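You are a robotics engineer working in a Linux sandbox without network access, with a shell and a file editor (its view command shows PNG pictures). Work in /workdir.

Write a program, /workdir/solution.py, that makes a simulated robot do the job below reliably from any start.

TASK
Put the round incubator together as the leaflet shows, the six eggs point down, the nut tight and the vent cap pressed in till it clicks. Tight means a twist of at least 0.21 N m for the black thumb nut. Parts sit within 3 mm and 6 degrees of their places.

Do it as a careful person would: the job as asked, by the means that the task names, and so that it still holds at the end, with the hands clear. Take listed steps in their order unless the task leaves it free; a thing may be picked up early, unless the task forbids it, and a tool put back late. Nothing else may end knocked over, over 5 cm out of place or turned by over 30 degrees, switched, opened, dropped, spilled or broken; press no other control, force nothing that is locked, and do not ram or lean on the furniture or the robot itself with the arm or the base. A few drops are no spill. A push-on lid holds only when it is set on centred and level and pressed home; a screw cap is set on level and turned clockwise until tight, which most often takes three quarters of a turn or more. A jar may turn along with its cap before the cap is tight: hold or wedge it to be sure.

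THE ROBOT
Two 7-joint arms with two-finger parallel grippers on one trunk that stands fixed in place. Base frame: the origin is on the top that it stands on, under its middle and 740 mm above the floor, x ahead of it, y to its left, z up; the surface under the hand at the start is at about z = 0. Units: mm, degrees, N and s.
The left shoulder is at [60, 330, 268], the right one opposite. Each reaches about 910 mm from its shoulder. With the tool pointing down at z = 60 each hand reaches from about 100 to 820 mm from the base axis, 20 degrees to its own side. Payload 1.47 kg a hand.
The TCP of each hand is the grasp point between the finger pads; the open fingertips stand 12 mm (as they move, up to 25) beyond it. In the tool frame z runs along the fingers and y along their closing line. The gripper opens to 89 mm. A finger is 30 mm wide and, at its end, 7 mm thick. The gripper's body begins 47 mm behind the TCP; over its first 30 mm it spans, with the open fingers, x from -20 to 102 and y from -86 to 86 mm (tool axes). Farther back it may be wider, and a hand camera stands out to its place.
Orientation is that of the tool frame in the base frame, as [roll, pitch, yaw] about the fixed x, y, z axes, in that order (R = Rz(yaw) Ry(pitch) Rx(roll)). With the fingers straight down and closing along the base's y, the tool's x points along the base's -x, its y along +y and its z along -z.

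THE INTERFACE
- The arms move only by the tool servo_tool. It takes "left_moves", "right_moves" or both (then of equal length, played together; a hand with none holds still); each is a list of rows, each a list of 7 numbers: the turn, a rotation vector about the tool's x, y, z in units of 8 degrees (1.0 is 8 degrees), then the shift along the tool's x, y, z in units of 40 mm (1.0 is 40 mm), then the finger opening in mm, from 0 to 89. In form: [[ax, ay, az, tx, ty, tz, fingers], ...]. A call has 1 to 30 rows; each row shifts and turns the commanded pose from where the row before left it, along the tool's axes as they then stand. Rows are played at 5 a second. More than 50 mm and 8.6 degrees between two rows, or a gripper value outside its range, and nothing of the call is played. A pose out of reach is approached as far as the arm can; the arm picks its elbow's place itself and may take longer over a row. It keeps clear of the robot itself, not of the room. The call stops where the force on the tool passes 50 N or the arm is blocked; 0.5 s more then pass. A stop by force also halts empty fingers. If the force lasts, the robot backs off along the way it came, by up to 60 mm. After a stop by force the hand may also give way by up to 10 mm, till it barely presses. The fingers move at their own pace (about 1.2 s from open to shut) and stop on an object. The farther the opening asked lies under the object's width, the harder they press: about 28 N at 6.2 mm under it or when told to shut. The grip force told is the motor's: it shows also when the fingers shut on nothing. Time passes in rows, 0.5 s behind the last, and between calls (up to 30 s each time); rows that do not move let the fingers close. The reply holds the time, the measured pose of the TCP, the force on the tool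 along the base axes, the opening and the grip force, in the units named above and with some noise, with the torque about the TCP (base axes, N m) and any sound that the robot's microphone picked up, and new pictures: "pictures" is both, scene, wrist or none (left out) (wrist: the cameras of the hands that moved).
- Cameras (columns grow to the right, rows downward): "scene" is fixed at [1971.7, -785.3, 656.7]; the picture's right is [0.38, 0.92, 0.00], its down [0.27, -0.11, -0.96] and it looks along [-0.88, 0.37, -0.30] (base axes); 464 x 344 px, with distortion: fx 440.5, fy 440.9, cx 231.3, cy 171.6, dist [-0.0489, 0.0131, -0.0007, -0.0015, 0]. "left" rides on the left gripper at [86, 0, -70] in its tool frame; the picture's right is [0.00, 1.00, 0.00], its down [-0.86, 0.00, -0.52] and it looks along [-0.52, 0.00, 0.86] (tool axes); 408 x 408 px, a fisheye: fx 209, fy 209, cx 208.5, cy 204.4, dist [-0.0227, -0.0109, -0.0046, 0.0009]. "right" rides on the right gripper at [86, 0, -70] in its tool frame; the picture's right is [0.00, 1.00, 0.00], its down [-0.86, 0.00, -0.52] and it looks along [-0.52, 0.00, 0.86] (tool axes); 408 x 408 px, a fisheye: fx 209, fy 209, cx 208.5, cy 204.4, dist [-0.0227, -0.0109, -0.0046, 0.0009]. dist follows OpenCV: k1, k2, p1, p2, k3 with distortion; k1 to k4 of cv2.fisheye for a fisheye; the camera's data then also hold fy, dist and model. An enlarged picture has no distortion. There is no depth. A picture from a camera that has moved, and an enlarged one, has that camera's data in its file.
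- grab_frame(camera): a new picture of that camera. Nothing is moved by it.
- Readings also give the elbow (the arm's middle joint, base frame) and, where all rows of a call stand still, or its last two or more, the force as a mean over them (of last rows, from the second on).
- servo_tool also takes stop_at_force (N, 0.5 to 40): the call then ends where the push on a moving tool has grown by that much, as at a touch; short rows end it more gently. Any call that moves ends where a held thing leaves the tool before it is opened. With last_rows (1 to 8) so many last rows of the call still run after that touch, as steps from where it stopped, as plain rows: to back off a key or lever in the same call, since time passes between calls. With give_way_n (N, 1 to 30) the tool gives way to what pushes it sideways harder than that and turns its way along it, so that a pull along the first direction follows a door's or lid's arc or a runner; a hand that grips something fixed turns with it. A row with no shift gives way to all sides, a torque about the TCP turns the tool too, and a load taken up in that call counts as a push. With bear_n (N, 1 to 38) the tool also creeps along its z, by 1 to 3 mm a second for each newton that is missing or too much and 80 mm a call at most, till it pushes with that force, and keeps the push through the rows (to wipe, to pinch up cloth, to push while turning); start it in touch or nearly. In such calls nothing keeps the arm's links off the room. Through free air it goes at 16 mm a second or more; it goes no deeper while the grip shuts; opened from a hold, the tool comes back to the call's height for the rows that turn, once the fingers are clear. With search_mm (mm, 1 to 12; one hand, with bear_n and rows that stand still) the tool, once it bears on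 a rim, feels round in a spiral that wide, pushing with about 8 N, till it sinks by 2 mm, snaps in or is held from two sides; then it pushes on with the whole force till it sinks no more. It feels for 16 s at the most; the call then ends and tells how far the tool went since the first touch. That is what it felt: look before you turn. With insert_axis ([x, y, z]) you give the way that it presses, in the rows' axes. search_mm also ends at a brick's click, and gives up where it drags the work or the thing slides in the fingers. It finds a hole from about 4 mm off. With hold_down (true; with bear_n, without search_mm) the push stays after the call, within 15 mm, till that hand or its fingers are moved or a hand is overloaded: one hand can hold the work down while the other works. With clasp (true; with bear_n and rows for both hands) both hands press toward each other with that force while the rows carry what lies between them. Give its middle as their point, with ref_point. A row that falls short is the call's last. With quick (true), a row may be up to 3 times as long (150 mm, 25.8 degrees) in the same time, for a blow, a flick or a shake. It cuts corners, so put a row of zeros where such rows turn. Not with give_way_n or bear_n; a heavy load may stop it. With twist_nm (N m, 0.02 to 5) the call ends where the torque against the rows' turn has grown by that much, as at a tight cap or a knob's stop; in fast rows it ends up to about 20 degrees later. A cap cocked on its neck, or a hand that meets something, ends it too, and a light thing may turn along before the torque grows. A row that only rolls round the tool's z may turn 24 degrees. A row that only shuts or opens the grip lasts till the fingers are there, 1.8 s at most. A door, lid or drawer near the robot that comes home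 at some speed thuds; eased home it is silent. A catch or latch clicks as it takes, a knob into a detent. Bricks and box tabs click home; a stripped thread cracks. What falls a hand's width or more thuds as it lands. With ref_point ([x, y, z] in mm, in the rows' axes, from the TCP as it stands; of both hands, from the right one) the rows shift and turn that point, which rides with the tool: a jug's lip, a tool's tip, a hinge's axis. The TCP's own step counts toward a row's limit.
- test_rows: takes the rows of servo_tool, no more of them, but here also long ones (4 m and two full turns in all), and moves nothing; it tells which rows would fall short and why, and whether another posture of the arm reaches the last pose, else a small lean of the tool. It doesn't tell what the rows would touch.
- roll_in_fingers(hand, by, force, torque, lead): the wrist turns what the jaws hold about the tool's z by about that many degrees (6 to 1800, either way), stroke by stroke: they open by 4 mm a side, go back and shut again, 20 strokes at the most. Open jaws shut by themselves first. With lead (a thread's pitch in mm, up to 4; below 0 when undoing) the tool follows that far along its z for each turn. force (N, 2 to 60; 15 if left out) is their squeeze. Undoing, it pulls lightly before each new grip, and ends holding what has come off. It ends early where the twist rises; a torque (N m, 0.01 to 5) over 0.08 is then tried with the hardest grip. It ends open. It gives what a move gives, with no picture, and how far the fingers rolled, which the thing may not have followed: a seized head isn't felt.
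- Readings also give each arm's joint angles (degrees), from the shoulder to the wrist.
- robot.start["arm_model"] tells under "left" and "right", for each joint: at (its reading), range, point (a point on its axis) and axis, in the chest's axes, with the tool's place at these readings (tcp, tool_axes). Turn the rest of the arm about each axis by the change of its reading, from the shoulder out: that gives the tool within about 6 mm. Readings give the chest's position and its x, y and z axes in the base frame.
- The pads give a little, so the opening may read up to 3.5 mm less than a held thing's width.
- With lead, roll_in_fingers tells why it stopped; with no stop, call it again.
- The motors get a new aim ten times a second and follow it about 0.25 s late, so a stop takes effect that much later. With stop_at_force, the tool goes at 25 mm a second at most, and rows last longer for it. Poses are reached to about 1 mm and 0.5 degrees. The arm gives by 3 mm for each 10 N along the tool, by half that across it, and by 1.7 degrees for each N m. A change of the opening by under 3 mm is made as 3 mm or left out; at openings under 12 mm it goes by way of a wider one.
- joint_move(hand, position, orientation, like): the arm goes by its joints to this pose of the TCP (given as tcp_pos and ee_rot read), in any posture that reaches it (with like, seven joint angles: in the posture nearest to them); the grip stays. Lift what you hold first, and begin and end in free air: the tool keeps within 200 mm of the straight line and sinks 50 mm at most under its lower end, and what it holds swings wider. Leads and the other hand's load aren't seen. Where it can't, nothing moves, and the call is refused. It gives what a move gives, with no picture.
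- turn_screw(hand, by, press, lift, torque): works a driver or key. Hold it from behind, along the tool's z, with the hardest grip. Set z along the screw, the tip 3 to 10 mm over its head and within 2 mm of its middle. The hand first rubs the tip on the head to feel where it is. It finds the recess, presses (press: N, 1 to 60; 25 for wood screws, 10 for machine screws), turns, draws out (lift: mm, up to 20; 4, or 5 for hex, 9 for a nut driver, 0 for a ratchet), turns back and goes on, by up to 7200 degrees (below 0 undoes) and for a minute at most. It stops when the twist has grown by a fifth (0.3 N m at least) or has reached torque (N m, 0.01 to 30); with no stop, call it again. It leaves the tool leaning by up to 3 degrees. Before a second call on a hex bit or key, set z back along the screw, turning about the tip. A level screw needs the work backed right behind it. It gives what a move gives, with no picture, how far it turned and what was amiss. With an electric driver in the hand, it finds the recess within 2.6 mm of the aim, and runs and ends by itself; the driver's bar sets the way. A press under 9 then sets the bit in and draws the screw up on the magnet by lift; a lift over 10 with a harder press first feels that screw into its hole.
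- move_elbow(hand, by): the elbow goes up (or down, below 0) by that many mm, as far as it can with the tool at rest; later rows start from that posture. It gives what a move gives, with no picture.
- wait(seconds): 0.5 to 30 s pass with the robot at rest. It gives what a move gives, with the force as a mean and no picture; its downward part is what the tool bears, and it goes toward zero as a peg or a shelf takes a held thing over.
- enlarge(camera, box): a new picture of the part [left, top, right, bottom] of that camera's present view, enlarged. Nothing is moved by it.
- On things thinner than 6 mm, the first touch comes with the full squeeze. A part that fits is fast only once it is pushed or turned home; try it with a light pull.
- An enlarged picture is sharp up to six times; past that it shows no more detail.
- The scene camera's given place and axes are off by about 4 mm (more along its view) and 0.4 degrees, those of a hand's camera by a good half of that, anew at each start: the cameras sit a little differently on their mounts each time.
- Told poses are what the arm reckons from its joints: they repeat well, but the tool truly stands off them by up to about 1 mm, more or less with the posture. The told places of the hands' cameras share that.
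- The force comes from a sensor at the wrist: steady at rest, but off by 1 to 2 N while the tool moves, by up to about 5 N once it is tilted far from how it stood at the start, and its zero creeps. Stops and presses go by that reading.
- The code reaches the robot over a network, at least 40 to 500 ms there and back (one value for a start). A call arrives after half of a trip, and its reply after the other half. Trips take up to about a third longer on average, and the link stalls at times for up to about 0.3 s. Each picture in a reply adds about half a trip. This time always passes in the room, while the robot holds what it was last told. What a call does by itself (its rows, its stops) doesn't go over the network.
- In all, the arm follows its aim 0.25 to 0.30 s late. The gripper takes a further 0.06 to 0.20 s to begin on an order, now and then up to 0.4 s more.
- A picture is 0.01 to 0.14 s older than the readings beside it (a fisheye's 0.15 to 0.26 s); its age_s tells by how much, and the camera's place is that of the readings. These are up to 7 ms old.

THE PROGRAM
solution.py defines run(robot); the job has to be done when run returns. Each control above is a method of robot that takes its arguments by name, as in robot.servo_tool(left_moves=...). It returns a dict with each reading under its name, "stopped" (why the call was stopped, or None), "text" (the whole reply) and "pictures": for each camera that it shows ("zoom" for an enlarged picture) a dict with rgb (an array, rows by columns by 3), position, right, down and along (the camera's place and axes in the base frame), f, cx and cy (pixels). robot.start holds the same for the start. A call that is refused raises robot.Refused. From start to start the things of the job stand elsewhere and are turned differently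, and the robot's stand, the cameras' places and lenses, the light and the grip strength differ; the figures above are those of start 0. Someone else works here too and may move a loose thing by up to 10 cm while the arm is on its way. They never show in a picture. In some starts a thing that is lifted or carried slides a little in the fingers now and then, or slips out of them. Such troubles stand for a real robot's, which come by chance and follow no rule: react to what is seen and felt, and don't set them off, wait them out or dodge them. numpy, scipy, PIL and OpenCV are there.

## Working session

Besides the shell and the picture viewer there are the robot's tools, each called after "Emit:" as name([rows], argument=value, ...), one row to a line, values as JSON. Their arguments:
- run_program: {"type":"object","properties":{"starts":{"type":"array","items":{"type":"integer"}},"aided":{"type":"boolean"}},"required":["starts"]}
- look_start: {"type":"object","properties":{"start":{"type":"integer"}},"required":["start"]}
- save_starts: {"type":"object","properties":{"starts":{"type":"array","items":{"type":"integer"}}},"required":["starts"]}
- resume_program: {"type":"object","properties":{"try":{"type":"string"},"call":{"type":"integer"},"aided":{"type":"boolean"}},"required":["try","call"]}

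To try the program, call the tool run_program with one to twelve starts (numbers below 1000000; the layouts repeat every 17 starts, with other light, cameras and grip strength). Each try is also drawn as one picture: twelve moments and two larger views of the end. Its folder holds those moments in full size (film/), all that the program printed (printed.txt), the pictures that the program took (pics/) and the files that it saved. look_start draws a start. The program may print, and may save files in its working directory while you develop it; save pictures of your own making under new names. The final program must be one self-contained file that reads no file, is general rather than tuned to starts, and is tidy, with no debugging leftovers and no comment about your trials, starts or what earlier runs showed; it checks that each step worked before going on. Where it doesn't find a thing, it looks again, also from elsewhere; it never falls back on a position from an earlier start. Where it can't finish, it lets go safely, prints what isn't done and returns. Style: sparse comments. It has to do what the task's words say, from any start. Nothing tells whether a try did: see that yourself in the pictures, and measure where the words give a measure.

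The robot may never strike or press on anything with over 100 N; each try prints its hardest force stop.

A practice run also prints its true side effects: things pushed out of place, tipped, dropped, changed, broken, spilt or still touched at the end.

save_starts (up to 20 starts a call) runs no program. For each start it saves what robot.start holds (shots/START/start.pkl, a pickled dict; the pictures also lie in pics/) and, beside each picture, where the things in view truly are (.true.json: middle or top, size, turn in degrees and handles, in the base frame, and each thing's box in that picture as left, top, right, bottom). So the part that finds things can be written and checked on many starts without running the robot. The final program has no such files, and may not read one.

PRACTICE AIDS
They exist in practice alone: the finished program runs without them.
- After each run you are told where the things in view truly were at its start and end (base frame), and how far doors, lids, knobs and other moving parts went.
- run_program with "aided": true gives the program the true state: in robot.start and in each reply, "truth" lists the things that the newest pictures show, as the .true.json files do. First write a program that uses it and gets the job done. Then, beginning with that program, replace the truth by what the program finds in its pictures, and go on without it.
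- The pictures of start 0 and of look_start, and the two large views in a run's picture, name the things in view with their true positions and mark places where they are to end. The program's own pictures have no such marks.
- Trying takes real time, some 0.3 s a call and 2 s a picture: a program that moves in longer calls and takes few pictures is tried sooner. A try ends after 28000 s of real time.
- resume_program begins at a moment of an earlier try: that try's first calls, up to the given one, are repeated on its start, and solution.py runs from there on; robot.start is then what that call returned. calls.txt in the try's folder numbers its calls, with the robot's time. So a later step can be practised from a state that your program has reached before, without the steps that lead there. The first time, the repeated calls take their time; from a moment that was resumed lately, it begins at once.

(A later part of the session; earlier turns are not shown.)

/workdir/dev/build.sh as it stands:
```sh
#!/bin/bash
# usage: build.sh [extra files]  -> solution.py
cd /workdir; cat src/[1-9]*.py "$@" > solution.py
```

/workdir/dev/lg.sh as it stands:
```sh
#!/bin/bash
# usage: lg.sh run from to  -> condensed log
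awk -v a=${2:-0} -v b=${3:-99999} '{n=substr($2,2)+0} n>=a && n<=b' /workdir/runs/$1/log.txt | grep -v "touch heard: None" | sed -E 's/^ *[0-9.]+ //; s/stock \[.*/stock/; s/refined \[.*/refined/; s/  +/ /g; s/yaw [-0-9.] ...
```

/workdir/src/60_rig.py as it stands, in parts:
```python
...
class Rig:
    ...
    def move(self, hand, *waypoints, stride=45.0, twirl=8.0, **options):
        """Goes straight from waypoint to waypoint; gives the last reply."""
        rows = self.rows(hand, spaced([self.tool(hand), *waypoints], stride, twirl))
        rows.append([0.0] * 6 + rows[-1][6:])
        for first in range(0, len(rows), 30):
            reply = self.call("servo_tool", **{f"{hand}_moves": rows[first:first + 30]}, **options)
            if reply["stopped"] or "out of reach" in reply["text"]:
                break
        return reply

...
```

```bash
cd /workdir; cp solution.py final_candidate_081.py; cat runs/081_start1041/calls.txt | awk '$1>335 && $1<380 {printf "%s:%s:%s ", $1,$2,$4}' | sed 's/servo_tool/s/g'; echo; ls runs/081_start1041/pics | grep png | tail -26 | tr '\n' ' '; sed -n 1,200p src/60_rig.py
```

```text
336:809.5:s 337:810.0:enlarge 338:810.8:enlarge 339:812.6:s 340:814.9:s 341:816.3:s 342:817.7:s 343:819.2:s 344:821.7:s 345:823.1:s 346:824.8:s 347:825.4:enlarge 348:829.7:s 349:832.4:joint_move 350:833.0:test_rows 351:835.5:s 352:836.0:enlarge 353:837.7:s 354:841.1:s 355:841.6:enlarge 356:844.3:s 357:846.9:s 358:848.3:s 359:851.3:wait 360:852.8:s 361:855.5:s 362:857.4:s 363:859.5:joint_move 364:860.0:test_rows 365:862.2:s 366:862.7:grab_frame 367:863.5:enlarge 368:864.2:test_rows 369:868.3:s 370:868.7:grab_frame 371:869.4:enlarge 372:870.1:test_rows 373:874.2:s 374:874.8:grab_frame 375:875.5:enlarge 376:882.7:s 377:886.2:joint_move 378:888.8:joint_move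 379:889.2:test_rows 
371_zoom.png 377_zoom.png 380_zoom.png 383_zoom.png 385_zoom.png 386_zoom.png 395_zoom.png 401_zoom.png 404_zoom.png 415_left.png 416_zoom.png 419_left.png 420_zoom.png 423_left.png 424_zoom.png 431_zoom.png 434_zoom.png 437_zoom.png 438_zoom.png 447_zoom.png 454_zoom.png 457_zoom.png 460_zoom.png 461_zoom.png 470_zoom.png 473_zoom.png 

# ---------------------------------------------------------------- the controls

class Rig:
    """The robot's controls in terms of poses and pictures."""

    def __init__(self, robot):
        self.robot, self.readings = robot, robot.start
        self.arms = {hand: Arm(robot.start["arm_model"][hand], robot.start) for hand in HANDS}
        self.eyes = {camera: Eye() for camera in (*HANDS, "scene")}
        self.lenses = {hand: Lens(robot.start["pictures"][hand], self.eyes[hand], self.tool(hand)) for hand in HANDS}
        self.opening = dict.fromkeys(HANDS, 89.0)
        self.crashes = 0            # how often something was heard to break

    def call(self, control, **arguments):
        try:
            reply = getattr(self.robot, control)(**arguments)
        except self.robot.Refused as refusal:
            raise Trouble(f"{control} was refused: {refusal}") from refusal
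        self.readings = {**self.readings, **reply}
        self.crashes += "crash" in str(reply.get("heard"))
        return reply

    def read(self, hand, name):
        return np.array(self.readings[f"{hand}_{name}"], float)

    def tool(self, hand):
        rotation = Rotation.from_euler("xyz", self.read(hand, "ee_rot"), degrees=True)
        return pose(rotation.as_matrix(), self.read(hand, "tcp_pos"))

    def joints(self, hand):
        return self.read(hand, "joint angles")

    def width(self, hand):
        return float(self.read(hand, "gripper_width"))

    def gripping(self, hand):
        return self.read(hand, "grip_force") > 4 and self.width(hand) > 15

    def rows(self, hand, path):
        steps = [inverse(a) @ b for a, b in zip([self.tool(hand), *path], path)]
        return [[*(rotation_vector(step) / 8).tolist(), *(step[:3, 3] / 40).tolist(), float(self.opening[hand])]
                for step in steps]

    def move(self, hand, *waypoints, stride=45.0, twirl=8.0, **options):
        """Goes straight from waypoint to waypoint; gives the last reply."""
        rows = self.rows(hand, spaced([self.tool(hand), *waypoints], stride, twirl))
        rows.append([0.0] * 6 + rows[-1][6:])
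        for first in range(0, len(rows), 30):
            reply = self.call("servo_tool", **{f"{hand}_moves": rows[first:first + 30]}, **options)
            if reply["stopped"] or "out of reach" in reply["text"]:
                break
        return reply

    def go(self, hand, *waypoints, within=3.0, **options):
        """Moves through free air, and makes sure that the tool has arrived."""
        end = waypoints[-1]
        for _ in range(3):
            stopped = self.move(hand, *waypoints, **options)["stopped"]
            miss = norm(self.tool(hand)[:3, 3] - end[:3, 3]) + norm(rotation_vector(inverse(end) @ self.tool(hand)))
            if stopped or miss > 25:
                raise Trouble(f"the {hand} hand did not get through: {stopped or 'out of reach'}")
            if miss < within:
                return
            waypoints = [end]
        if miss > within + 3:
            raise Trouble(f"the {hand} hand falls short")

    def creep(self, hand, step, twist=0.0):
        """Shifts the commanded pose a little along the base axes and turns it about the tool's z; gives the reply."""
        row = [0.0, 0.0, twist / 24, *(self.tool(hand)[:3, :3].T @ step / 120).tolist(), float(self.opening[hand])]
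        return self.call("servo_tool", **{f"{hand}_moves": [row] * 3})

    def can_follow(self, hand, path):
        path = path[::-1][::len(path) // 30 + 1][::-1]
        return f"{hand} hand would fall short" not in self.call("test_rows", **{f"{hand}_moves": self.rows(hand, path)})

    def swing(self, hand, target, like):
        """Goes by the joints, high over the table."""
        orientation = Rotation.from_matrix(target[:3, :3]).as_euler("xyz", degrees=True)
        reply = self.call("joint_move", hand=hand, position=target[:3, 3].tolist(), orientation=orientation.tolist(),
                          like=like.tolist())
        if reply["stopped"]:
            raise Trouble(f"the {hand} arm was stopped: {reply['stopped']}")

    def grip(self, hand, opening):
        self.opening[hand] = opening
        self.call("servo_tool", **{f"{hand}_moves": [[0.0] * 6 + [float(opening)]]})
        return self.width(hand)

    def frame(self, hand):
        """A hand camera's whole view, without the robot."""
        picture = Picture(self.call("grab_frame", camera=hand)["pictures"][hand], self.eyes[hand], self.tool(hand))
        picture.hide_solids(MAST)
        for side, arm in self.arms.items():
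            picture.hide_gripper(self.tool(side), self.width(side))
            picture.hide_balls(arm.link_balls(self.joints(side))[7 * (side == hand):])
            picture.hide_solids(arm.column)
        picture.learn_cast()
        return picture

    def zoom(self, hand, centre, radius):
        """An enlarged view of a ball of space, without the fingers."""
        lens = self.lenses[hand]
        centre = apply(lens.tool @ inverse(self.tool(hand)), centre)
        size = np.array(lens.data["rgb"].shape[1::-1])
        half = np.clip(lens.data["f"] * np.arctan(radius * lens.scale(centre) / lens.data["f"]), 34, 125)
        middle = np.clip(lens.project(centre), half, size - half)
        box = np.r_[middle - half, middle + half].round().astype(int).tolist()
        data = self.call("enlarge", camera=hand, box=box)["pictures"]["zoom"]
        picture = Picture(data, self.eyes[hand], self.tool(hand))
        picture.hide_gripper(self.tool(hand), self.width(hand))
        return picture
```

View /workdir/runs/081_start1041/film.png

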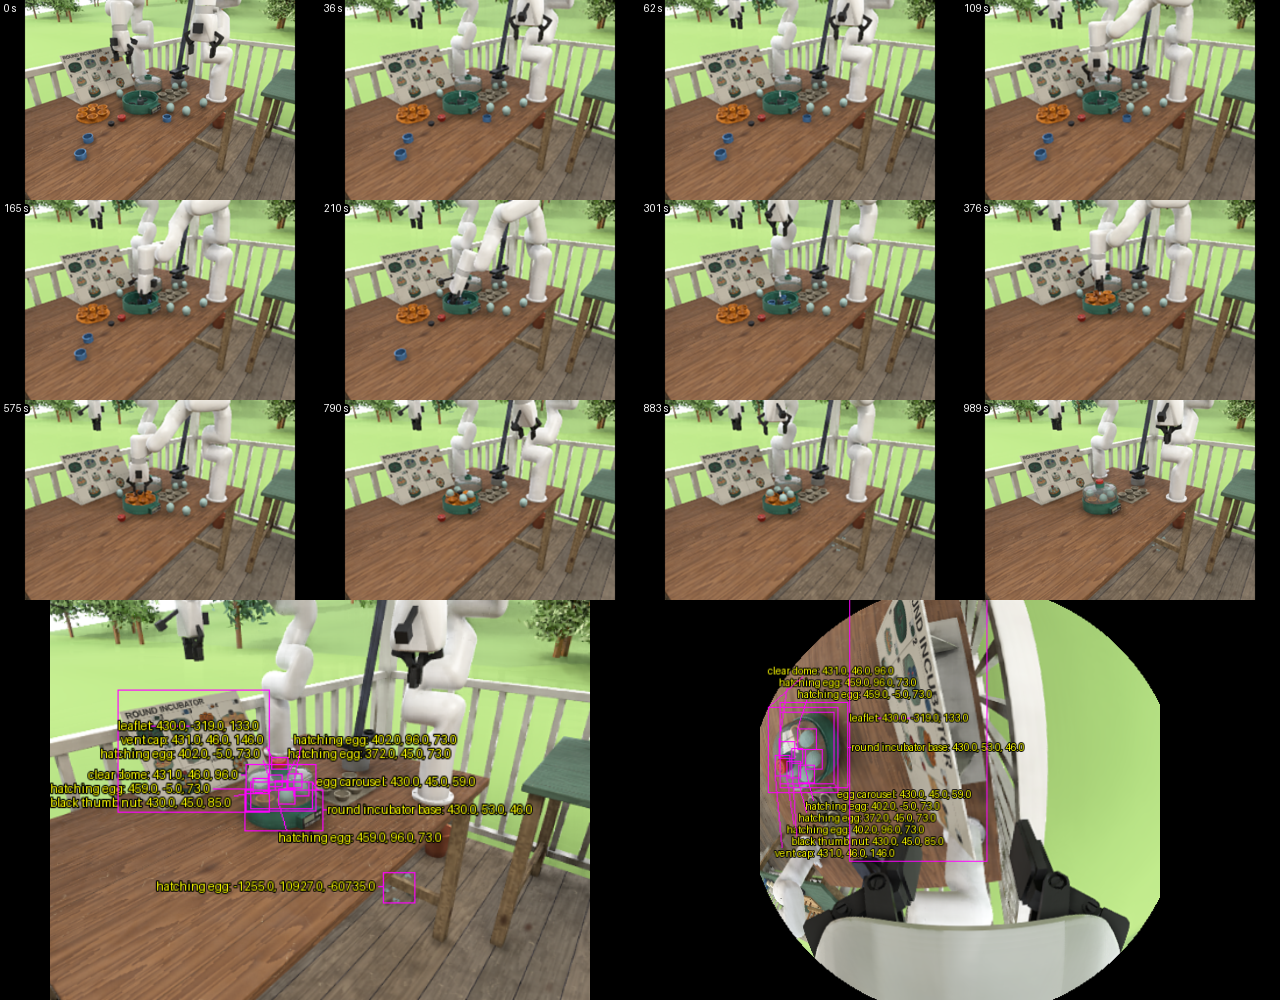

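```bash
cd /workdir; for r in 054_start174 063_start310 065_start225; do echo == $r; n=$(grep -E "PLAN egg left \[ ?5[0-9]\.[0-9] +[89][0-9]" runs/$r/log.txt | head -1 | sed -E 's/.*#([0-9]+).*/\1/'); dev/lg.sh $r $n $((n+14)) | cut -c1-190; done; cat runs/070_start1007/printed.txt; sed -n 1,52p src/70_planning.py
cat > dev/e29.py <<'E'

def run(robot):
    np.set_printoptions(precision=1, suppress=True, linewidth=200)
    s = robot.start
    print(s['text'][:900] if 'text' in s else {k: v for k, v in s.items() if 'left' in k})
    for i in range(6):
        r = robot.grab_frame(camera='scene')
        print(r.get('t'), r.get('heard'), [(t['centre'], t['tilt']) for t in r['truth'] if 'egg' in t['name'] and (t['centre'][0] < 350 or t['centre'][1] > 150) and 'hold' not in t['name']])
E
dev/build.sh dev/e29.py
```

```text
== 054_start174
#357 measure egg [0.89 0.9 ] [373.7 43.5 46. ] tilt 3.1 moved [ 0.51 -1.23 0.04]
#357 PLAN egg left [57.7 90.1 0. ] tilt 0.0 lean 0 heading 45 -> [489.2 45.6 46. ] tilt 0.0 final
#362 examine 1 egg 0.91 [56.9 90.7 0. ] tilt 0.0 moved [-0.8 0.6 0. ]
#365 measure egg [0.9 0.9] [56.5 90.7 0. ] tilt 0.0 moved [-0.33 -0.01 0. ]
#366 take True 41.6 21.7
#367 truth hatching egg [491.0, 196.0, 41.0] tilt 1 
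#368 truth hatching egg [552.0, 120.0, 65.0] tilt 0 
#369 hold [0.88] [ 0.02 -0.63 -0. -0. -0.11 -0. ] width 41.6
#370 truth hatching egg [489.0, 47.0, 107.0] tilt 0 
#371 hold [0.87] [-0.59 -0.3 0. -0. -0.13 0. ] width 41.6
== 063_start310
#41 stock
#54 calibrate right [0.79 0.79 0.79] [-2.65 1.17 2. -0.27 0.09 0.01] [430.3 45. 0. ] tilt 0.0 
#69 calibrate left [0.79 0.79 0.79] [ 1.47 -0.5 -0.15 -0.15 0.02 0.01] [428.3 45.4 0. ] tilt 0.0 
#69 refined
#69 PLAN pot left [455.4 250.2 0. ] tilt 0.0 lean 0 heading -15 -> [428.7 97.4 13.5] tilt 0.0 final
#74 examine 1 pot 0.98 [454.9 252.6 0. ] tilt 0.0 moved [-0.56 2.38 0. ]
#77 measure pot [0.96 0.96] [454.9 252.5 0. ] tilt 0.0 moved [-0.02 -0.11 0. ]
#78 take True 40.9 16.8
#78 DROP pot at [428.66 112.39 92.12] base [428.27 45.43]
#79 truth water pot [430.0, 97.0, 27.0] tilt 0 
#79 !! mount dropped the pot on purpose
#96 any_way pot 0.87 from [430.27 95.43 36.5 ] middle [428.78 97.14 26.99] [428.7 97.2 14.5] tilt 0.7 
#96 any_way pot 0.87 from [428.65 97.42 26. ] middle [428.78 97.14 26.97] [428.7 97.3 14.5] tilt 0.7 
#96 book pot True
#96 find_near pot 156 True [428.7 97.4 13.5] tilt 0.0 propped
#96 find_again pot [428.7 97.4 13.5] tilt 0.0 
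#96 PLAN pot left [793. 94.9 0. ] tilt 0.0 lean 24 heading -15 -> [473.1 19.1 13.5] tilt 0.0 final
#101 examine 1 pot 0.97 [794.1 96.9 0. ] tilt 0.0 moved [1.05 1.95 0. ]
#104 measure pot [0.94 0.94] [794.8 97. 0. ] tilt 0.0 moved [0.66 0.16 0. ]
#105 take True 40.3 16.3
#105 DROP pot at [570.8 19.32 62.81] base [428.27 45.43]
#106 truth water pot [566.0, 47.0, 13.0] tilt 0 
#106 !! mount dropped the pot on purpose
#111 examine 1 pot 0.61 [564.5 48.5 0. ] tilt 0.0 moved [-0. 0. 0.]
#111 glimpse pot True [564.5 48.5 0. ] tilt 0.0 
#126 any_way pot 0.84 from [564.52 46.49 18.5 ] middle [564.14 46.82 12.42] [564.1 46.8 -0.1] tilt 0.2 
#126 examine 6 pot 0.84 [564.2 46.8 0. ] tilt 0.0 moved [-0.33 0.33 0. ]
#126 book pot False
#126 find_near pot 60 True [564.2 46.8 0. ] tilt 0.0 
#126 find_again pot [564.2 46.8 0. ] tilt 0.0 
#126 PLAN pot right [564.2 46.8 0. ] tilt 0.0 lean 0 heading 30 -> [383. 19.8 13.5] tilt 0.0 final
#132 examine 1 pot 0.96 [566.6 46.9 0. ] tilt 0.0 moved [2.37 0.07 0. ]
#135 measure pot [0.95 0.95] [566.6 47.2 -0. ] tilt 0.0 moved [ 0.08 0.29 -0. ]
#136 take True 41.2 16.4
#136 DROP pot at [443.15 -10.18 74.93] base [428.27 45.43]
#137 truth water pot [443.0, -9.0, 31.0] tilt 14 
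#137 !! mount dropped the pot on purpose
#155 any_way pot 0.91 from [440.27 -6.57 42.5 ] middle [443.96 -8.89 30.47] [446. -6.8 18.3] tilt 13.5 
#155 book pot False
#155 find_near pot 156 True [446. -6.8 18.3] tilt 13.5 propped
#169 any_way pot 0.9 from [441.96 -8.89 42.5 ] middle [443.37 -9.16 30.39] [445.4 -7. 18.2] tilt 13.6 
#169 book pot False
#169 find_near pot 60 True [445.4 -7. 18.2] tilt 13.6 propped
#169 find_again pot [445.4 -7. 18.2] tilt 13.6 
#169 PLAN pot left [445.4 -7. 18.2] tilt 13.6 lean 12 heading -77 -> [473.1 19.1 13.5] tilt 0.0 final
#175 examine 1 pot 0.97 [443.2 -6.1 18.3] tilt 14.0 moved [-2.22 0.96 0.02]
#187 examine 4 pot 0.97 [443.5 -6.2 18.5] tilt 13.7 moved [ 0.33 -0.11 0.29]
#187 book pot False
#187 take False 88.7 0.2
#187 PLAN pot left [443.5 -6.2 18.5] tilt 13.7 lean 12 heading -77 -> [473.1 19.1 13.5] tilt 0.0 final
#192 examine 5 pot 0.96 [443.5 -6.3 18.6] tilt 13.8 moved [ 0.01 -0.08 0.03]
#195 measure pot [0.96 0.95] [443.2 -6.7 18.6] tilt 13.8 moved [-0.3 -0.44 0. ]
#196 take True 41.6 16.7
#197 truth water pot [474.0, 19.0, 70.0] tilt 0 
#198 hold [0.97] [-0.34 0.23 -0.07 -0. 0.08 0. ] width 41.6
#199 measure base [0.69 0.69] [428. 45.8 0. ] tilt 0.0 moved [-0.27 0.36 0. ]
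#201 truth water pot [475.0, 19.0, 38.0] tilt 1 
#205 truth water pot [475.0, 19.0, 27.0] tilt 0 
#205 lower [ 0.81 -0.01 0.68] [0.6 0.3 0.3]
#208 measure pot [0.97 0.96] [472.6 19.4 13.5] tilt 0.5 moved [-1.01 -0.01 0. ]
#208 PLAN pot left [866.8 162.3 0. ] tilt 0.0 lean 45 heading -15 -> [680. 180. 0.] tilt 0.0 relay
#213 examine 1 pot 0.97 [868.7 162.8 0. ] tilt 0.0 moved [1.86 0.53 0. ]
#216 measure pot [0.96 0.96] [869. 163.8 0. ] tilt 0.0 moved [0.27 1.06 0. ]
#217 take True 41.2 15.7
#218 truth water pot [682.0, 181.0, 42.0] tilt 0 
#219 hold [0.96] [ 0.12 0.21 0.12 0. -0. -0. ] width 41.2
#221 truth water pot [682.0, 181.0, 16.0] tilt 0 
#225 truth water pot [683.0, 180.0, 13.0] tilt 0 
#225 lower [ 1.07 -1.29 0.82] [ 0.4 -0.4 0.7]
#227 PLAN pot left [681.1 178.7 0. ] tilt 0.0 lean 0 heading -15 -> [382.7 20.2 13.5] tilt 0.0 final
#230 examine 1 pot 0.96 [680.7 179.5 0. ] tilt 0.0 moved [-0.36 0.8 0. ]
#233 measure pot [0.95 0.95] [681.2 179.5 0. ] tilt 0.0 moved [ 0.44 -0.02 0. ]
#234 take True 41.2 16.4
#235 truth water pot [383.0, 21.0, 73.0] tilt 0 
#236 hold [0.98] [ 0.27 -0.25 0. -0. -0.17 -0. ] width 41.2
#237 measure base [0.8 0.8] [428.5 45. 0. ] tilt 0.0 moved [ 0.51 -0.78 0. ]
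#238 truth water pot [385.0, 19.0, 73.0] tilt 0 
#239 truth water pot [384.0, 19.0, 37.0] tilt 0 
#243 truth water pot [384.0, 19.0, 27.0] tilt 0 
#243 lower [-0.08 0.09 1.2 ] [0.9 0. 0.4]
#246 measure pot [0.97 0.97] [382.9 19.8 13.5] tilt 0.3 moved [-0.37 0.44 0. ]
#246 PLAN carousel right [657.7 -77.6 0. ] tilt 0.0 lean 0 heading 25 -> [428.5 45. 42. ] tilt 0.0 final
#252 examine 1 carousel 0.94 [658.3 -78.5 0. ] tilt 0.0 moved [ 0.61 -0.95 0. ]
#255 measure carousel [0.93 0.93] [658.1 -78.7 0. ] tilt 0.0 moved [-0.18 -0.12 0. ]
#256 take True 29.5 16.6
#256 DROP carousel at [563.56 -77.56 79.92] base [428.51 45.01]
#257 truth egg carousel [572.0, -84.0, 17.0] tilt 0 
#257 !! mount dropped the carousel on purpose
#274 any_way carousel 0.76 from [572.51 -82.99 8. ] middle [572.62 -83.68 1.23] [572.6 -83.7 -0.8] tilt 0.2 
#274 examine 6 carousel 0.44 [572.7 -83.6 0. ] tilt 0.0 moved [ 0.14 -0.61 0. ]
#274 book carousel False
#274 find_near carousel 220 True [572.6 -83.7 -0.8] tilt 0.2 
#288 any_way carousel 0.2 from [ 532.62 -143.68 26. ] middle [ 534.41 -132.19 17.5 ] [ 533.9 -132.9 15.7] tilt 25.5 
#288 find_near carousel 60 False [572.6 -83.7 -0.8] tilt 0.2 
#289 examine 1 carousel 0.92 [571.4 -84. 0. ] tilt 0.0 moved [0. 0. 0.]
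#289 glimpse carousel True [571.4 -84. 0. ] tilt 0.0 
#305 any_way carousel 0.22 from [ 531.42 -144. 26. ] middle [ 536.48 -133.49 15.43] [ 536.2 -134.2 13.6] tilt 21.3 
#305 find_near carousel 60 False [571.4 -84. 0. ] tilt 0.0 
#344 stock
#344 find_again carousel [571.4 -84. 0. ] tilt 0.0 
#344 PLAN carousel right [572.1 -83.6 0. ] tilt 0.0 lean 0 heading 22 -> [428.5 45. 42. ] tilt 0.0 final
#348 examine 1 carousel 0.94 [572.2 -83.8 0. ] tilt 0.0 moved [ 0.11 -0.27 0. ]
#351 measure carousel [0.93 0.93] [572. -84.1 0. ] tilt 0.0 moved [-0.12 -0.24 0. ]
#352 take True 29.5 16.4
#352 DROP carousel at [572.1 -83.72 53.81] base [428.51 45.01]
#353 !! mount dropped the carousel on purpose
#358 examine 1 carousel 0.8 [572.3 -81.6 0. ] tilt 0.0 moved [0. 0. 0.]
#358 glimpse carousel True [572.3 -81.6 0. ] tilt 0.0 
#371 any_way carousel 0.18 from [ 608.28 -125.57 32. ] middle [ 598.07 -114.22 28.42] [ 599. -114.3 26.6] tilt 27.5 
#371 find_near carousel 60 False [572.3 -81.6 0. ] tilt 0.0 
#385 any_way carousel 0.79 from [568.51 -78.99 8. ] middle [572.48 -82.76 0.58] [572.5 -82.8 -1.4] tilt 0.3 
#385 examine 6 carousel 0.79 [572.4 -82.6 0. ] tilt 0.0 moved [ 3.86 -3.56 0. ]
#385 book carousel False
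#385 find_near carousel 220 True [572.4 -82.6 0. ] tilt 0.0 
#401 any_way carousel 0.2 from [ 532.37 -142.56 26. ] middle [ 535.99 -132.11 14.79] [ 535.8 -132.8 12.9] tilt 22.0 
#401 find_near carousel 60 False [572.4 -82.6 0. ] tilt 0.0 
#440 stock
#440 find_again carousel [572.4 -82.6 0. ] tilt 0.0 
#440 PLAN carousel right [571.8 -82.1 0. ] tilt 0.0 lean 0 heading 22 -> [428.5 45. 42. ] tilt 0.0 final
#444 examine 1 carousel 0.93 [572. -82.2 0. ] tilt 0.0 moved [ 0.14 -0.07 0. ]
#447 measure carousel [0.93 0.93] [571.9 -82.4 -0. ] tilt 0.0 moved [-0.05 -0.25 -0. ]
#448 take True 29.5 18.5
#449 truth egg carousel [427.0, 45.0, 131.0] tilt 1 
#450 hold [0.91] [ 0.27 0.68 0. 0. -0.06 0.03] width 29.5
#451 measure base [0.68 0.68] [430.6 45.3 0. ] tilt 0.0 moved [2.08 0.28 0. ]
#452 truth egg carousel [430.0, 45.0, 131.0] tilt 0 
#453 truth egg carousel [430.0, 46.0, 90.0] tilt 0 
#457 truth egg carousel [430.0, 45.0, 59.0] tilt 0 
#457 lower [-0.26 -0.35 0.1 ] [1.2 0.1 0.3]
#460 measure carousel [0.93 0.93] [430.1 45.1 42. ] tilt 0.2 moved [-0.27 0.22 0. ]
#460 PLAN nut left [659. 75.6 0. ] tilt 0.0 lean 0 heading -30 -> [430.6 45.3 82. ] tilt 0.0 final
#466 examine 1 nut 0.88 [657.1 74.9 0. ] tilt 0.0 moved [-1.88 -0.65 0. ]
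#469 measure nut [0.87 0.87] [657.1 74.8 0. ] tilt 0.0 moved [-0.01 -0.12 0. ]
#470 take True 30.8 17.0
#470 DROP nut at [520.56 45.3 99.5 ] base [430.59 45.28]
#471 !! mount dropped the nut on purpose
#488 any_way nut 0.69 from [381.99 190.68 27. ] middle [376.2 212.11 8.54] [374.7 205. 3.2] tilt 53.8 
#488 examine 6 nut 0.62 [376.6 202.3 15.4] tilt 90.2 moved [-5.35 11.61 15.37]
#488 book nut False
#488 find_near nut 150.6 True [376.6 202.3 15.4] tilt 90.2 
#504 any_way nut 0.61 from [395.99 151.19 9. ] middle [395.48 145.95 14.12] [386.7 146.3 12. ] tilt 76.5 
#504 examine 6 nut 0.37 [406.4 143.3 15.4] tilt 90.4 moved [10.36 -7.92 15.42]
#504 book nut False
#504 find_near nut 60 True [386.7 146.3 12. ] tilt 76.5 propped
#504 find_again nut [386.7 146.3 12. ] tilt 76.5 
#504 !! no plan [('nut', array([395.48, 145.95, 14.12]))]
#542 stock
#542 PLAN nut left [669.6 42.5 0. ] tilt 0.0 lean 12 heading -30 -> [430.6 45.3 82. ] tilt 0.0 final
#547 examine 1 nut 0.76 [668.5 41.3 18. ] tilt 180.0 moved [-1.1 -1.23 18. ]
#559 examine 4 nut 0.76 [668.4 41.7 18. ] tilt 180.0 moved [-0.12 0.49 0. ]
#559 book nut False
#559 take False 88.4 0.0
#559 PLAN nut left [668.4 41.7 18. ] tilt 180.0 lean 12 heading -30 -> [620. 240. 18.] tilt 180.0 relay
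#562 examine 5 nut 0.76 [668.4 41.7 18. ] tilt 180.0 moved [ 0.03 -0.09 0. ]
#565 measure nut [0.83 0.83] [668.5 41.4 18. ] tilt 180.0 moved [ 0.09 -0.25 0. ]
#566 truth black thumb nut [670.0, 42.0, 10.0] tilt 180 
#566 take True 30.8 16.8
#567 truth black thumb nut [621.0, 241.0, 40.0] tilt 179 
#568 hold [0.88] [-0.05 -0.35 -0.01 -0. -0.47 -0. ] width 30.8
#570 truth black thumb nut [621.0, 241.0, 15.0] tilt 180 
#574 truth black thumb nut [622.0, 241.0, 9.0] tilt 180 
#574 lower [ 0.44 0.53 -1.29] [0.6 0.1 0.5]
#576 PLAN nut left [620.4 240.5 18. ] tilt 180.0 lean 0 heading -15 -> [620. 240. 18.] tilt 180.0 relay
#579 examine 1 nut 0.75 [620.8 240.9 18. ] tilt 180.0 moved [0.34 0.35 0. ]
#591 examine 4 nut 0.74 [620.5 241.2 18. ] tilt 180.0 moved [-0.24 0.3 0. ]
#591 book nut False
#591 take False 88.4 0.0
#591 PLAN nut left [620.5 241.2 18. ] tilt 180.0 lean 0 heading -15 -> [620. 240. 18.] tilt 180.0 relay
#594 examine 5 nut 0.74 [620.6 241.1 18. ] tilt 180.0 moved [ 0.07 -0.05 0. ]
#597 measure nut [0.87 0.87] [621.1 241. 18. ] tilt 180.0 moved [ 0.45 -0.09 0. ]
#598 take True 30.1 15.9
#600 hold [0.94] [ 0.33 -0.73 -0. 0. -0.59 -0. ] width 30.1
#606 lower [ 0.25 -0.5 -0.18] [0.7 0.5 0.4]
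#608 PLAN nut left [620.2 239.5 18. ] tilt 180.0 lean 0 heading -15 -> [620. 240. 18.] tilt 180.0 relay
#611 examine 1 nut 0.76 [619.9 239.4 18. ] tilt 180.0 moved [-0.38 -0.07 0. ]
#623 examine 4 nut 0.74 [619.9 239.8 18. ] tilt 180.0 moved [-0.01 0.34 0. ]
#623 book nut False
#623 take False 88.7 0.0
#623 PLAN nut left [619.9 239.8 18. ] tilt 180.0 lean 0 heading -15 -> [620. 240. 18.] tilt 180.0 relay
#626 examine 5 nut 0.74 [619.9 239.8 18. ] tilt 180.0 moved [0.04 0.05 0. ]
#629 measure nut [0.86 0.86] [620.3 239.6 18. ] tilt 180.0 moved [ 0.41 -0.25 0. ]
#630 take True 30.1 16.4
#632 hold [0.93] [ 0.61 -0.75 0. -0. -0.75 -0. ] width 30.1
#638 lower [0.04 0.04 0.02] [0.6 0.3 0. ]
#640 PLAN nut left [620. 240. 18.] tilt 180.0 lean 0 heading -15 -> [620. 240. 18.] tilt 180.0 relay
#643 examine 1 nut 0.74 [619.2 240.2 18. ] tilt 180.0 moved [-0.8 0.17 -0. ]
#655 examine 4 nut 0.74 [619.7 240.2 18. ] tilt 180.0 moved [0.45 0.01 0. ]
#655 book nut False
#655 take False 88.7 0.1
#655 PLAN nut left [619.7 240.2 18. ] tilt 180.0 lean 0 heading -15 -> [620. 240. 18.] tilt 180.0 relay
#658 examine 5 nut 0.75 [619.8 240.2 18. ] tilt 180.0 moved [ 0.1 -0.06 0. ]
#661 measure nut [0.88 0.88] [620.4 239.8 18. ] tilt 180.0 moved [ 0.64 -0.4 0. ]
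#662 take True 30.1 16.0
#664 hold [0.95] [ 0.45 -1.1 0. -0. -0.62 -0. ] width 30.1
#670 lower [ 0.63 -0.38 0.2 ] [0.9 0.4 0.2]
#672 PLAN nut left [620.6 239.6 18. ] tilt 180.0 lean 0 heading -15 -> [620. 240. 18.] tilt 180.0 relay
#675 examine 1 nut 0.76 [621. 239.6 18. ] tilt 180.0 moved [0.41 0.01 0. ]
#687 examine 4 nut 0.75 [620.9 239.8 18. ] tilt 180.0 moved [-0.19 0.15 0. ]
#687 book nut False
#687 take False 88.7 0.1
#687 PLAN nut left [620.9 239.8 18. ] tilt 180.0 lean 0 heading -15 -> [620. 240. 18.] tilt 180.0 relay
#690 examine 5 nut 0.75 [620.9 239.7 18. ] tilt 180.0 moved [ 0.06 -0.08 0. ]
#693 measure nut [0.89 0.89] [621.2 239.5 18. ] tilt 180.0 moved [ 0.32 -0.22 0. ]
#694 take True 30.1 16.7
#696 hold [0.95] [ 0.72 -0.75 0. -0. -0.57 -0. ] width 30.1
#702 lower [ 0.8 0.2 -0. ] [1.2 0.6 0.4]
#704 PLAN nut left [620.8 240.2 18. ] tilt 180.0 lean 0 heading -15 -> [620. 240. 18.] tilt 180.0 relay
#707 examine 1 nut 0.75 [620.5 239.9 18. ] tilt 180.0 moved [-0.27 -0.27 0. ]
#719 examine 4 nut 0.75 [620.7 240. 18. ] tilt 180.0 moved [0.16 0.05 0. ]
#719 book nut False
#719 take False 88.7 0.1
#719 PLAN nut left [620.7 240. 18. ] tilt 180.0 lean 0 heading -15 -> [620. 240. 18.] tilt 180.0 relay
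#722 examine 5 nut 0.75 [620.8 239.9 18. ] tilt 180.0 moved [ 0.07 -0.12 0. ]
#725 measure nut [0.88 0.88] [621.1 239.6 18. ] tilt 180.0 moved [ 0.36 -0.25 0. ]
#726 take True 30.1 16.0
#728 hold [0.94] [ 0.6 -0.88 -0. -0. -0.64 0. ] width 30.1
#734 lower [-0.58 0.15 0.19] [0.9 0.5 0.5]
#736 PLAN nut left [619.4 240.2 18. ] tilt 180.0 lean 0 heading -15 -> [620. 240. 18.] tilt 180.0 relay
#739 examine 1 nut 0.77 [619. 239.7 18. ] tilt 180.0 moved [-0.4 -0.46 0. ]
#751 examine 4 nut 0.76 [619.3 240. 18. ] tilt 180.0 moved [0.24 0.27 0. ]
#751 book nut False
#751 take False 88.4 0.1
#751 PLAN nut left [619.3 240. 18. ] tilt 180.0 lean 0 heading -15 -> [620. 240. 18.] tilt 180.0 relay
#754 examine 5 nut 0.76 [619.4 239.9 18. ] tilt 180.0 moved [ 0.09 -0.08 0. ]
#757 measure nut [0.88 0.88] [619.6 239.7 18. ] tilt 180.0 moved [ 0.28 -0.21 0. ]
#758 take True 30.1 16.4
#760 hold [0.95] [ 0.62 -1.01 0.01 -0. -0.63 -0. ] width 30.1
#766 lower [ 0.34 0.22 -0.4 ] [0.9 0.8 0.3]
#768 PLAN nut left [620.3 240.2 18. ] tilt 180.0 lean 0 heading -15 -> [620. 240. 18.] tilt 180.0 relay
#771 examine 1 nut 0.76 [620.3 239.4 18. ] tilt 180.0 moved [ 0. -0.82 -0. ]
#783 examine 4 nut 0.75 [620.4 240. 18. ] tilt 180.0 moved [0.05 0.56 0. ]
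#783 book nut False
#783 take False 88.7 0.0
#783 PLAN nut left [620.4 240. 18. ] tilt 180.0 lean 0 heading -15 -> [620. 240. 18.] tilt 180.0 relay
#786 examine 5 nut 0.75 [620.5 239.9 18. ] tilt 180.0 moved [ 0.06 -0.03 0. ]
#789 measure nut [0.88 0.88] [620.8 239.9 18. ] tilt 180.0 moved [ 0.33 -0.02 0. ]
#790 take True 30.1 16.8
#792 hold [0.95] [ 0.55 -0.83 -0. 0. -0.59 0. ] width 30.1
#798 lower [-0.28 -0.51 0.31] [1. 0.7 0.3]
#800 PLAN nut left [619.7 239.5 18. ] tilt 180.0 lean 0 heading -15 -> [620. 240. 18.] tilt 180.0 relay
#803 examine 1 nut 0.74 [619.4 239.5 18. ] tilt 180.0 moved [-0.28 -0.01 0. ]
#815 examine 4 nut 0.75 [619.7 239.6 18. ] tilt 180.0 moved [0.22 0.12 0. ]
#815 book nut False
#815 take False 88.7 0.1
#815 PLAN nut left [619.7 239.6 18. ] tilt 180.0 lean 0 heading -15 -> [620. 240. 18.] tilt 180.0 relay
#818 examine 5 nut 0.75 [619.8 239.6 18. ] tilt 180.0 moved [ 0.13 -0.03 0. ]
#821 measure nut [0.85 0.85] [620.2 239.2 18. ] tilt 180.0 moved [ 0.38 -0.41 0. ]
#822 take True 30.1 16.9
#824 hold [0.95] [ 0.46 -0.65 0. -0. -0.58 -0. ] width 30.1
#830 lower [0.45 0.36 0.1 ] [0.7 0.5 0.4]
#832 !!!! FAILED new ('nut',)
#832 PLAN dome right [209.9 -97.4 0. ] tilt 0.0 lean 0 heading 60 -> [430.6 45.3 48. ] tilt 0.0 final
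#838 examine 1 dome 0.94 [210.8 -98.2 0. ] tilt 0.0 moved [ 0.9 -0.78 0. ]
#841 measure dome [0.9 0.9] [210.6 -98.3 -0. ] tilt 0.0 moved [-0.21 -0.07 -0. ]
#842 take True 47.5 22.2
#842 DROP dome at [224.89 -97.51 107.76] base [430.59 45.28]
#843 truth clear dome [215.0, -105.0, 48.0] tilt 0 
#843 !! mount dropped the dome on purpose
#848 examine 1 dome 0.83 [ 215.5 -104. 0. ] tilt 0.0 moved [-0. -0. 0.]
#848 glimpse dome True [ 215.5 -104. 0. ] tilt 0.0 
#860 any_way dome 0.81 from [ 215.55 -104.03 85. ] middle [ 214.9 -104.9 84.41] [ 214.7 -104.8 -0.6] tilt 0.1 
#860 examine 6 dome 0.81 [ 214.9 -104.9 0. ] tilt 0.0 moved [-0.61 -0.87 0. ]
#860 book dome False
#860 find_near dome 60 True [ 214.9 -104.9 0. ] tilt 0.0 
#860 find_again dome [ 214.9 -104.9 0. ] tilt 0.0 
#860 PLAN dome right [ 214.9 -104.9 0. ] tilt 0.0 lean 0 heading 60 -> [430.6 45.3 48. ] tilt 0.0 final
#863 examine 4 dome 0.93 [ 215.2 -105. 0. ] tilt 0.0 moved [ 0.23 -0.11 0. ]
#866 measure dome [0.89 0.89] [ 215.4 -104.9 -0. ] tilt 0.0 moved [ 0.21 0.08 -0. ]
#867 take True 47.5 22.5
#867 DROP dome at [364.72 -15.14 200.27] base [430.59 45.28]
#868 truth clear dome [359.0, -37.0, 84.0] tilt 26 
#868 !! mount dropped the dome on purpose
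#884 any_way dome 0.68 from [345.09 -52.22 103. ] middle [348.57 -49.43 116.13] [373.6 -21.1 40. ] tilt 26.4 
#884 book dome False
#884 find_near dome 229.5 True [373.6 -21.1 40. ] tilt 26.4 propped
#898 any_way dome 0.81 from [346.57 -47.43 103. ] middle [348.7 -48.98 116.82] [373.1 -21.2 40.3] tilt 25.8 
#898 book dome False
#898 find_near dome 60 True [373.1 -21.2 40.3] tilt 25.8 propped
#898 find_again dome [373.1 -21.2 40.3] tilt 25.8 
#898 PLAN dome right [373.1 -21.2 40.3] tilt 25.8 lean 26 heading 43 -> [430.6 45.3 48. ] tilt 0.0 final
#901 examine 4 dome 0.91 [373.6 -21.1 40.7] tilt 25.9 moved [0.5 0.1 0.42]
#904 measure dome [0.87 0.87] [373.7 -20.7 40.7] tilt 25.9 moved [ 0.08 0.4 -0. ]
#905 take True 47.2 20.8
#906 truth clear dome [430.0, 46.0, 138.0] tilt 1 
#907 hold [0.82] [ 0.32 0.42 0. 0. -0.95 -0. ] width 46.8
#908 measure carousel [0.23 0.8 ] [430.5 45.3 42. ] tilt 0.0 moved [0.17 0.34 0. ]
#908 ONWARD [430.5 45.3 48. ] tilt 0.0 final
#910 hold [0.86] [-0.13 0.16 -0. 0. -0.07 0. ] width 46.8
#911 measure carousel [0.79 0.79] [430.5 45.2 42. ] tilt 0.0 moved [ 0.01 -0.06 0. ]
#913 truth clear dome [429.0, 45.0, 108.0] tilt 0 
#917 truth clear dome [430.0, 45.0, 96.0] tilt 0 
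#917 lower [ 0.72 -0.73 -0.73] [-0.7 -0.5 -1.5]
#920 measure dome [0.92 0.92] [431.1 44.5 48. ] tilt 0.2 moved [-0.17 0.02 0. ]
#920 PLAN cap left [597.6 80.8 0. ] tilt 0.0 lean 0 heading -30 -> [430.5 45.2 135. ] tilt 0.0 final
#926 examine 1 cap 0.95 [596.4 79.3 0. ] tilt 0.0 moved [-1.28 -1.52 0. ]
#929 measure cap [0.78 0.78] [596.5 79.4 -0. ] tilt 0.0 moved [ 0.1 0.13 -0. ]
#930 take True 40.0 16.4
#930 DROP cap at [489.75 45.76 175.54] base [430.51 45.2 ]
#931 servo_tool {} stopped: None heard: thud
#931 truth vent cap [739.0, -194.0, 13.0] tilt 180 
#931 !! mount dropped the cap on purpose
#949 any_way cap 0.28 from [ 573.51 -109.8 151. ] middle [ 569.43 -114.81 144.36] [ 571.4 -127.3 141.5] tilt 77.3 
#949 find_near cap 155 False [459.8 46.3 166.2] tilt 0.4 propped
#950 glimpse cap False [459.8 46.3 166.2] tilt 0.4 
#988 stock
#988 find_again cap [459.8 46.3 166.2] tilt 0.4 
#988 PLAN cap right [ 737.7 -189.1 0. ] tilt 0.0 lean 12 heading 15 -> [430.5 45.2 135. ] tilt 0.0 final
#992 examine 1 cap 0.87 [ 739.5 -194.1 26. ] tilt 180.0 moved [ 1.84 -4.98 26. ]
#1004 examine 4 cap 0.85 [ 739.6 -194. 26. ] tilt 180.0 moved [0.02 0.03 0. ]
#1004 book cap False
#1004 take False 88.7 0.0
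#1004 PLAN cap right [ 739.6 -194. 26. ] tilt 180.0 lean 53 heading -15 -> [633.5 -68.7 20. ] tilt 90.0 relay
#1009 examine 5 cap 0.84 [ 739.6 -194.1 26. ] tilt 180.0 moved [ 0.06 -0.04 0. ]
#1012 measure cap [0.97 0.97] [ 740.1 -194.1 26. ] tilt 180.0 moved [ 0.43 -0.07 0. ]
#1013 take True 39.2 16.0
#1014 truth vent cap [640.0, -81.0, 50.0] tilt 90 
#1015 hold [0.97] [-0.54 1.06 0.4 0. -0. -0. ] width 39.2
#1017 truth vent cap [639.0, -80.0, 27.0] tilt 90 
#1021 truth vent cap [640.0, -80.0, 22.0] tilt 90 
#1021 lower [0.45 0.66 0.73] [-0.1 0.3 0.5]
#1022 truth vent cap [644.0, -78.0, 20.0] tilt 90 
#1023 PLAN cap right [633.9 -68.1 20. ] tilt 90.0 lean 39 heading -60 -> [640. -80. 0.] tilt 0.0 relay
#1028 examine 1 cap 0.81 [639.4 -65.1 20.1] tilt 90.1 moved [5.48 3.02 0.06]
#1045 examine 4 cap 0.74 [639.2 -65.5 20. ] tilt 89.8 moved [-0.21 -0.42 -0.09]
#1045 book cap False
#1045 take False 88.7 0.1
#1045 PLAN cap right [639.2 -65.5 20. ] tilt 89.8 lean 39 heading -60 -> [640. -60. 0.] tilt 0.0 relay
#1050 examine 5 cap 0.75 [639.2 -65.4 20. ] tilt 89.9 moved [0.01 0.06 0.01]
#1053 measure cap [0.92 0.92] [639.4 -65.2 20. ] tilt 89.9 moved [0.21 0.23 0. ]
#1054 truth vent cap [647.0, -76.0, 20.0] tilt 90 
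#1054 take True 39.6 15.9
#1055 truth vent cap [641.0, -60.0, 42.0] tilt 0 
#1056 hold [0.92] [1. 0.07 1.38 0. 0.07 0. ] width 39.6
#1058 truth vent cap [639.0, -60.0, 18.0] tilt 1 
#1062 truth vent cap [639.0, -60.0, 13.0] tilt 1 
#1062 lower [0.29 0.04 0.05] [-0.6 0.3 1.2]
#1064 PLAN cap right [640.3 -60. 0. ] tilt 0.0 lean 0 heading 30 -> [430.5 45.2 135. ] tilt 0.0 final
#1067 examine 1 cap 0.96 [639.3 -60.6 0. ] tilt 0.0 moved [-0.98 -0.61 0. ]
#1070 measure cap [0.8 0.8] [639.7 -60.3 0. ] tilt 0.0 moved [0.43 0.31 0. ]
#1071 take True 40.0 16.2
#1071 DROP cap at [431.08 45.62 179.04] base [430.51 45.2 ]
#1072 servo_tool {} stopped: None heard: thud
#1072 truth vent cap [218.0, -77.0, 24.0] tilt 110 
#1072 !! mount dropped the cap on purpose
#1073 truth vent cap [104.0, -258.0, 20.0] tilt 88 
#1074 truth vent cap [107.0, -244.0, 20.0] tilt 90 
#1089 any_way cap 0.35 from [ 515.51 -107.8 145. ] middle [ 514.77 -109.8 141.42] [ 505.4 -118.7 142.6] tilt 95.0 
#1089 find_near cap 155 False [430.8 45.9 165.8] tilt 0.6 propped
#1090 glimpse cap False [430.8 45.9 165.8] tilt 0.6 
#1129 stock
#1129 find_again cap [430.8 45.9 165.8] tilt 0.6 
#1129 PLAN cap right [ 102.6 -243.1 0. ] tilt 0.0 lean 42 heading 60 -> [ 200. -120. 0.] tilt 0.0 relay
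#1133 examine 1 cap 0.41 [ 123.3 -245.5 20.5] tilt 91.1 moved [20.65 -2.45 20.51]
#1133 !! take the cap is not where it was expected
#1138 examine 1 cap 0.6 [ 119.4 -243.5 19.9] tilt 89.1 moved [ 6.43 -5.03 19.89]
#1138 glimpse cap True [ 119.4 -243.5 19.9] tilt 89.1 
#1138 find_again cap [ 119.4 -243.5 19.9] tilt 89.1 
#1138 PLAN cap right [ 119.4 -243.5 19.9] tilt 89.1 lean 50 heading -25 -> [430.5 45.2 135. ] tilt 0.0 final
#1140 test right hand would fall short: row 2, 3, 4 (row 2: the arm would meet the robot's body; short by 39.0 mm and 0.0 degrees; another posture of the arm reaches the 
#1140 !! take the right arm cannot go the planned way
#1140 !! no plan [('cap', array([ 107.62, -237.94, 20.09]))]
#1178 stock
#1178 PLAN cap right [ 105.8 -244.7 0. ] tilt 0.0 lean 42 heading 60 -> [ 200. -120. 0.] tilt 0.0 relay
#1182 examine 1 cap 0.51 [ 121.6 -247.1 20.4] tilt 90.9 moved [15.74 -2.4 20.44]
#1182 examine 1 cap 0.51 [ 121.6 -247.1 20.4] tilt 90.9 moved [0. 0. 0.]
#1182 book cap False
#1182 take False 57.6 0.0
#1182 !! no plan [('cap', array([ 108.86, -244.35, 20.23]))]
#1222 stock
#1222 STAND 197 [ 429.4 -318. -0.7] tilt 0.9 ('right', array([ 0., 53., 265.]), 53, '[ 449.4 -338. 0. ] tilt 0.0 ')
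#1228 truth leaflet [451.0, -338.0, 152.0] tilt 0 
#1229 truth leaflet [450.0, -337.0, 133.0] tilt 0 
#1270 stock
#1270 PLAN cap right [ 104.3 -244.3 0. ] tilt 0.0 lean 42 heading 60 -> [ 200. -140. 0.] tilt 0.0 relay
#1274 examine 1 cap 0.39 [ 124.3 -243.9 20.4] tilt 90.9 moved [20.02 0.38 20.44]
#1274 !! take the cap is not where it was expected
#1279 examine 1 cap 0.66 [ 120.9 -241.7 20. ] tilt 90.0 moved [ 9.83 0.35 20.05]
#1279 glimpse cap True [ 120.9 -241.7 20. ] tilt 90.0 
#1279 find_again cap [ 120.9 -241.7 20. ] tilt 90.0 
#1279 !! no plan [('cap', array([ 108.74, -237.09, 20.05]))]
#1317 stock
#1317 PLAN cap right [ 106.7 -244. 0. ] tilt 0.0 lean 42 heading 60 -> [ 200. -140. 0.] tilt 0.0 relay
#1321 examine 1 cap 0.43 [ 122.3 -246.1 20.5] tilt 91.1 moved [15.67 -2.06 20.51]
#1321 !! take the cap is not where it was expected
#1326 examine 1 cap 0.55 [ 120.8 -242. 20.1] tilt 90.2 moved [ 8.82 -0.54 20.13]
#1326 glimpse cap True [ 120.8 -242. 20.1] tilt 90.2 
#1326 find_again cap [ 120.8 -242. 20.1] tilt 90.2 
#1326 !! no plan [('cap', array([ 108.61, -237.38, 20.09]))]
#1364 stock
#1378 any_way cap 0.53 from [ 309.51 -109.8 133. ] middle [ 308.98 -110.53 133.34] [ 308.1 -101.7 123.9] tilt 43.2 
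#1378 find_near cap 155 False [430.5 45.2 0. ] tilt 0.0 
#1378 !!!! FAILED new ('cap',)
#1380 END real 2599
== 065_start225
#351 measure egg [0.9 0.91] [371.3 44.1 46. ] tilt 1.4 moved [ 0.4 -0.4 0.01]
#351 PLAN egg left [55.9 89.5 0. ] tilt 0.0 lean 45 heading -180 -> [320. 240. 0.] tilt 0.0 relay
#356 examine 1 egg 0.91 [55.5 90.1 0. ] tilt 0.0 moved [-0.37 0.65 0. ]
#359 measure egg [0.87 0.87] [55.6 90.2 0. ] tilt 0.0 moved [0.13 0.03 0. ]
#360 truth hatching egg [55.0, 90.0, 28.0] tilt 2 
#360 take True 41.0 18.2
#361 truth hatching egg [320.0, 240.0, 60.0] tilt 2 
#362 hold [0.89] [ 0.98 0.06 0.99 0. -0.12 0. ] width 41.0
#364 truth hatching egg [321.0, 240.0, 32.0] tilt 2 
The incubator is put together.


# ---------------------------------------------------------------- planning

HIGH = 400          # at this height the hands are clear of everything on the table
BACK_OFF = 75       # from here a hand looks at what it is about to grip
PUSH = 70           # how far a thing is pushed if the fingers cannot get around it
STRIDE = 36         # the longest step with a thing in the hand
HANDOVER = (450, 0, 460)    # where the dome goes from hand to hand
CELL = 15           # the spacing of the places through which ways are sought


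@dataclass
class Plan:
    """How one hand takes a thing to a goal."""
    thing: Thing
    hand: str
    grasp: np.ndarray       # the tool in the thing's frame
    entry: tuple            # the pose that the hand comes down from, and the arm's posture there
    path: list
    goal: np.ndarray        # the thing's pose at the end
    final: bool


def grips(thing):
    """Tool poses that grip a thing across its axis."""
    kind, frame, leans = thing.kind, thing.pose, (0, 12, 24, 36, 45, 53, 60, -12, -24, -36, -42)
    if thing.stance == "upside down":
        frame = frame @ shift(*2 * kind.middle) @ turn(x=180)
    stances, headings = [pose(frame[:3, :3])], range(30, 360, 60) if kind.turns else range(0, 360, 15)
    if thing.name == "egg" and 8 < tilt_of(frame) < 30:
        stances.append(between(stances[0], levelled(stances[0]), 0.5))
    if thing.stance == "lying":
        stances = [turn(*spin * frame[:3, 2]) for spin in (0, -15, 15, -30, 30)]
        headings, leans = bearing(frame[:, 2]) + np.array([0, 180]), range(-42, 61, 6)
    tools = []
    for axes, heading, lean in product(stances, headings, leans):
        sine, cosine = np.sin(np.radians(lean)), np.cos(np.radians(lean))
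        pad = np.array([-8 * sine, 0, fingertip(kind.width) - 6 - 4 * abs(sine)])
        height = np.interp(abs(lean), (0, 55), kind.tips)
        height += (6 + 4 * abs(sine)) * cosine + (15 - 8 * abs(sine)) * abs(sine)
        if thing.stance == "lying" and thing.name != "egg":
            height = kind.outline[-1][1] - 4.5
        tools.append(shift(*apply(frame, (0, 0, height))) @ axes @ pointing_down(heading, lean) @ shift(*-pad))
    return np.array(tools)


def lean_of(tools):
    return np.degrees(np.arccos(np.clip(-tools[..., 2, 2], -1, 1)))


def strain(arm, tools):
```

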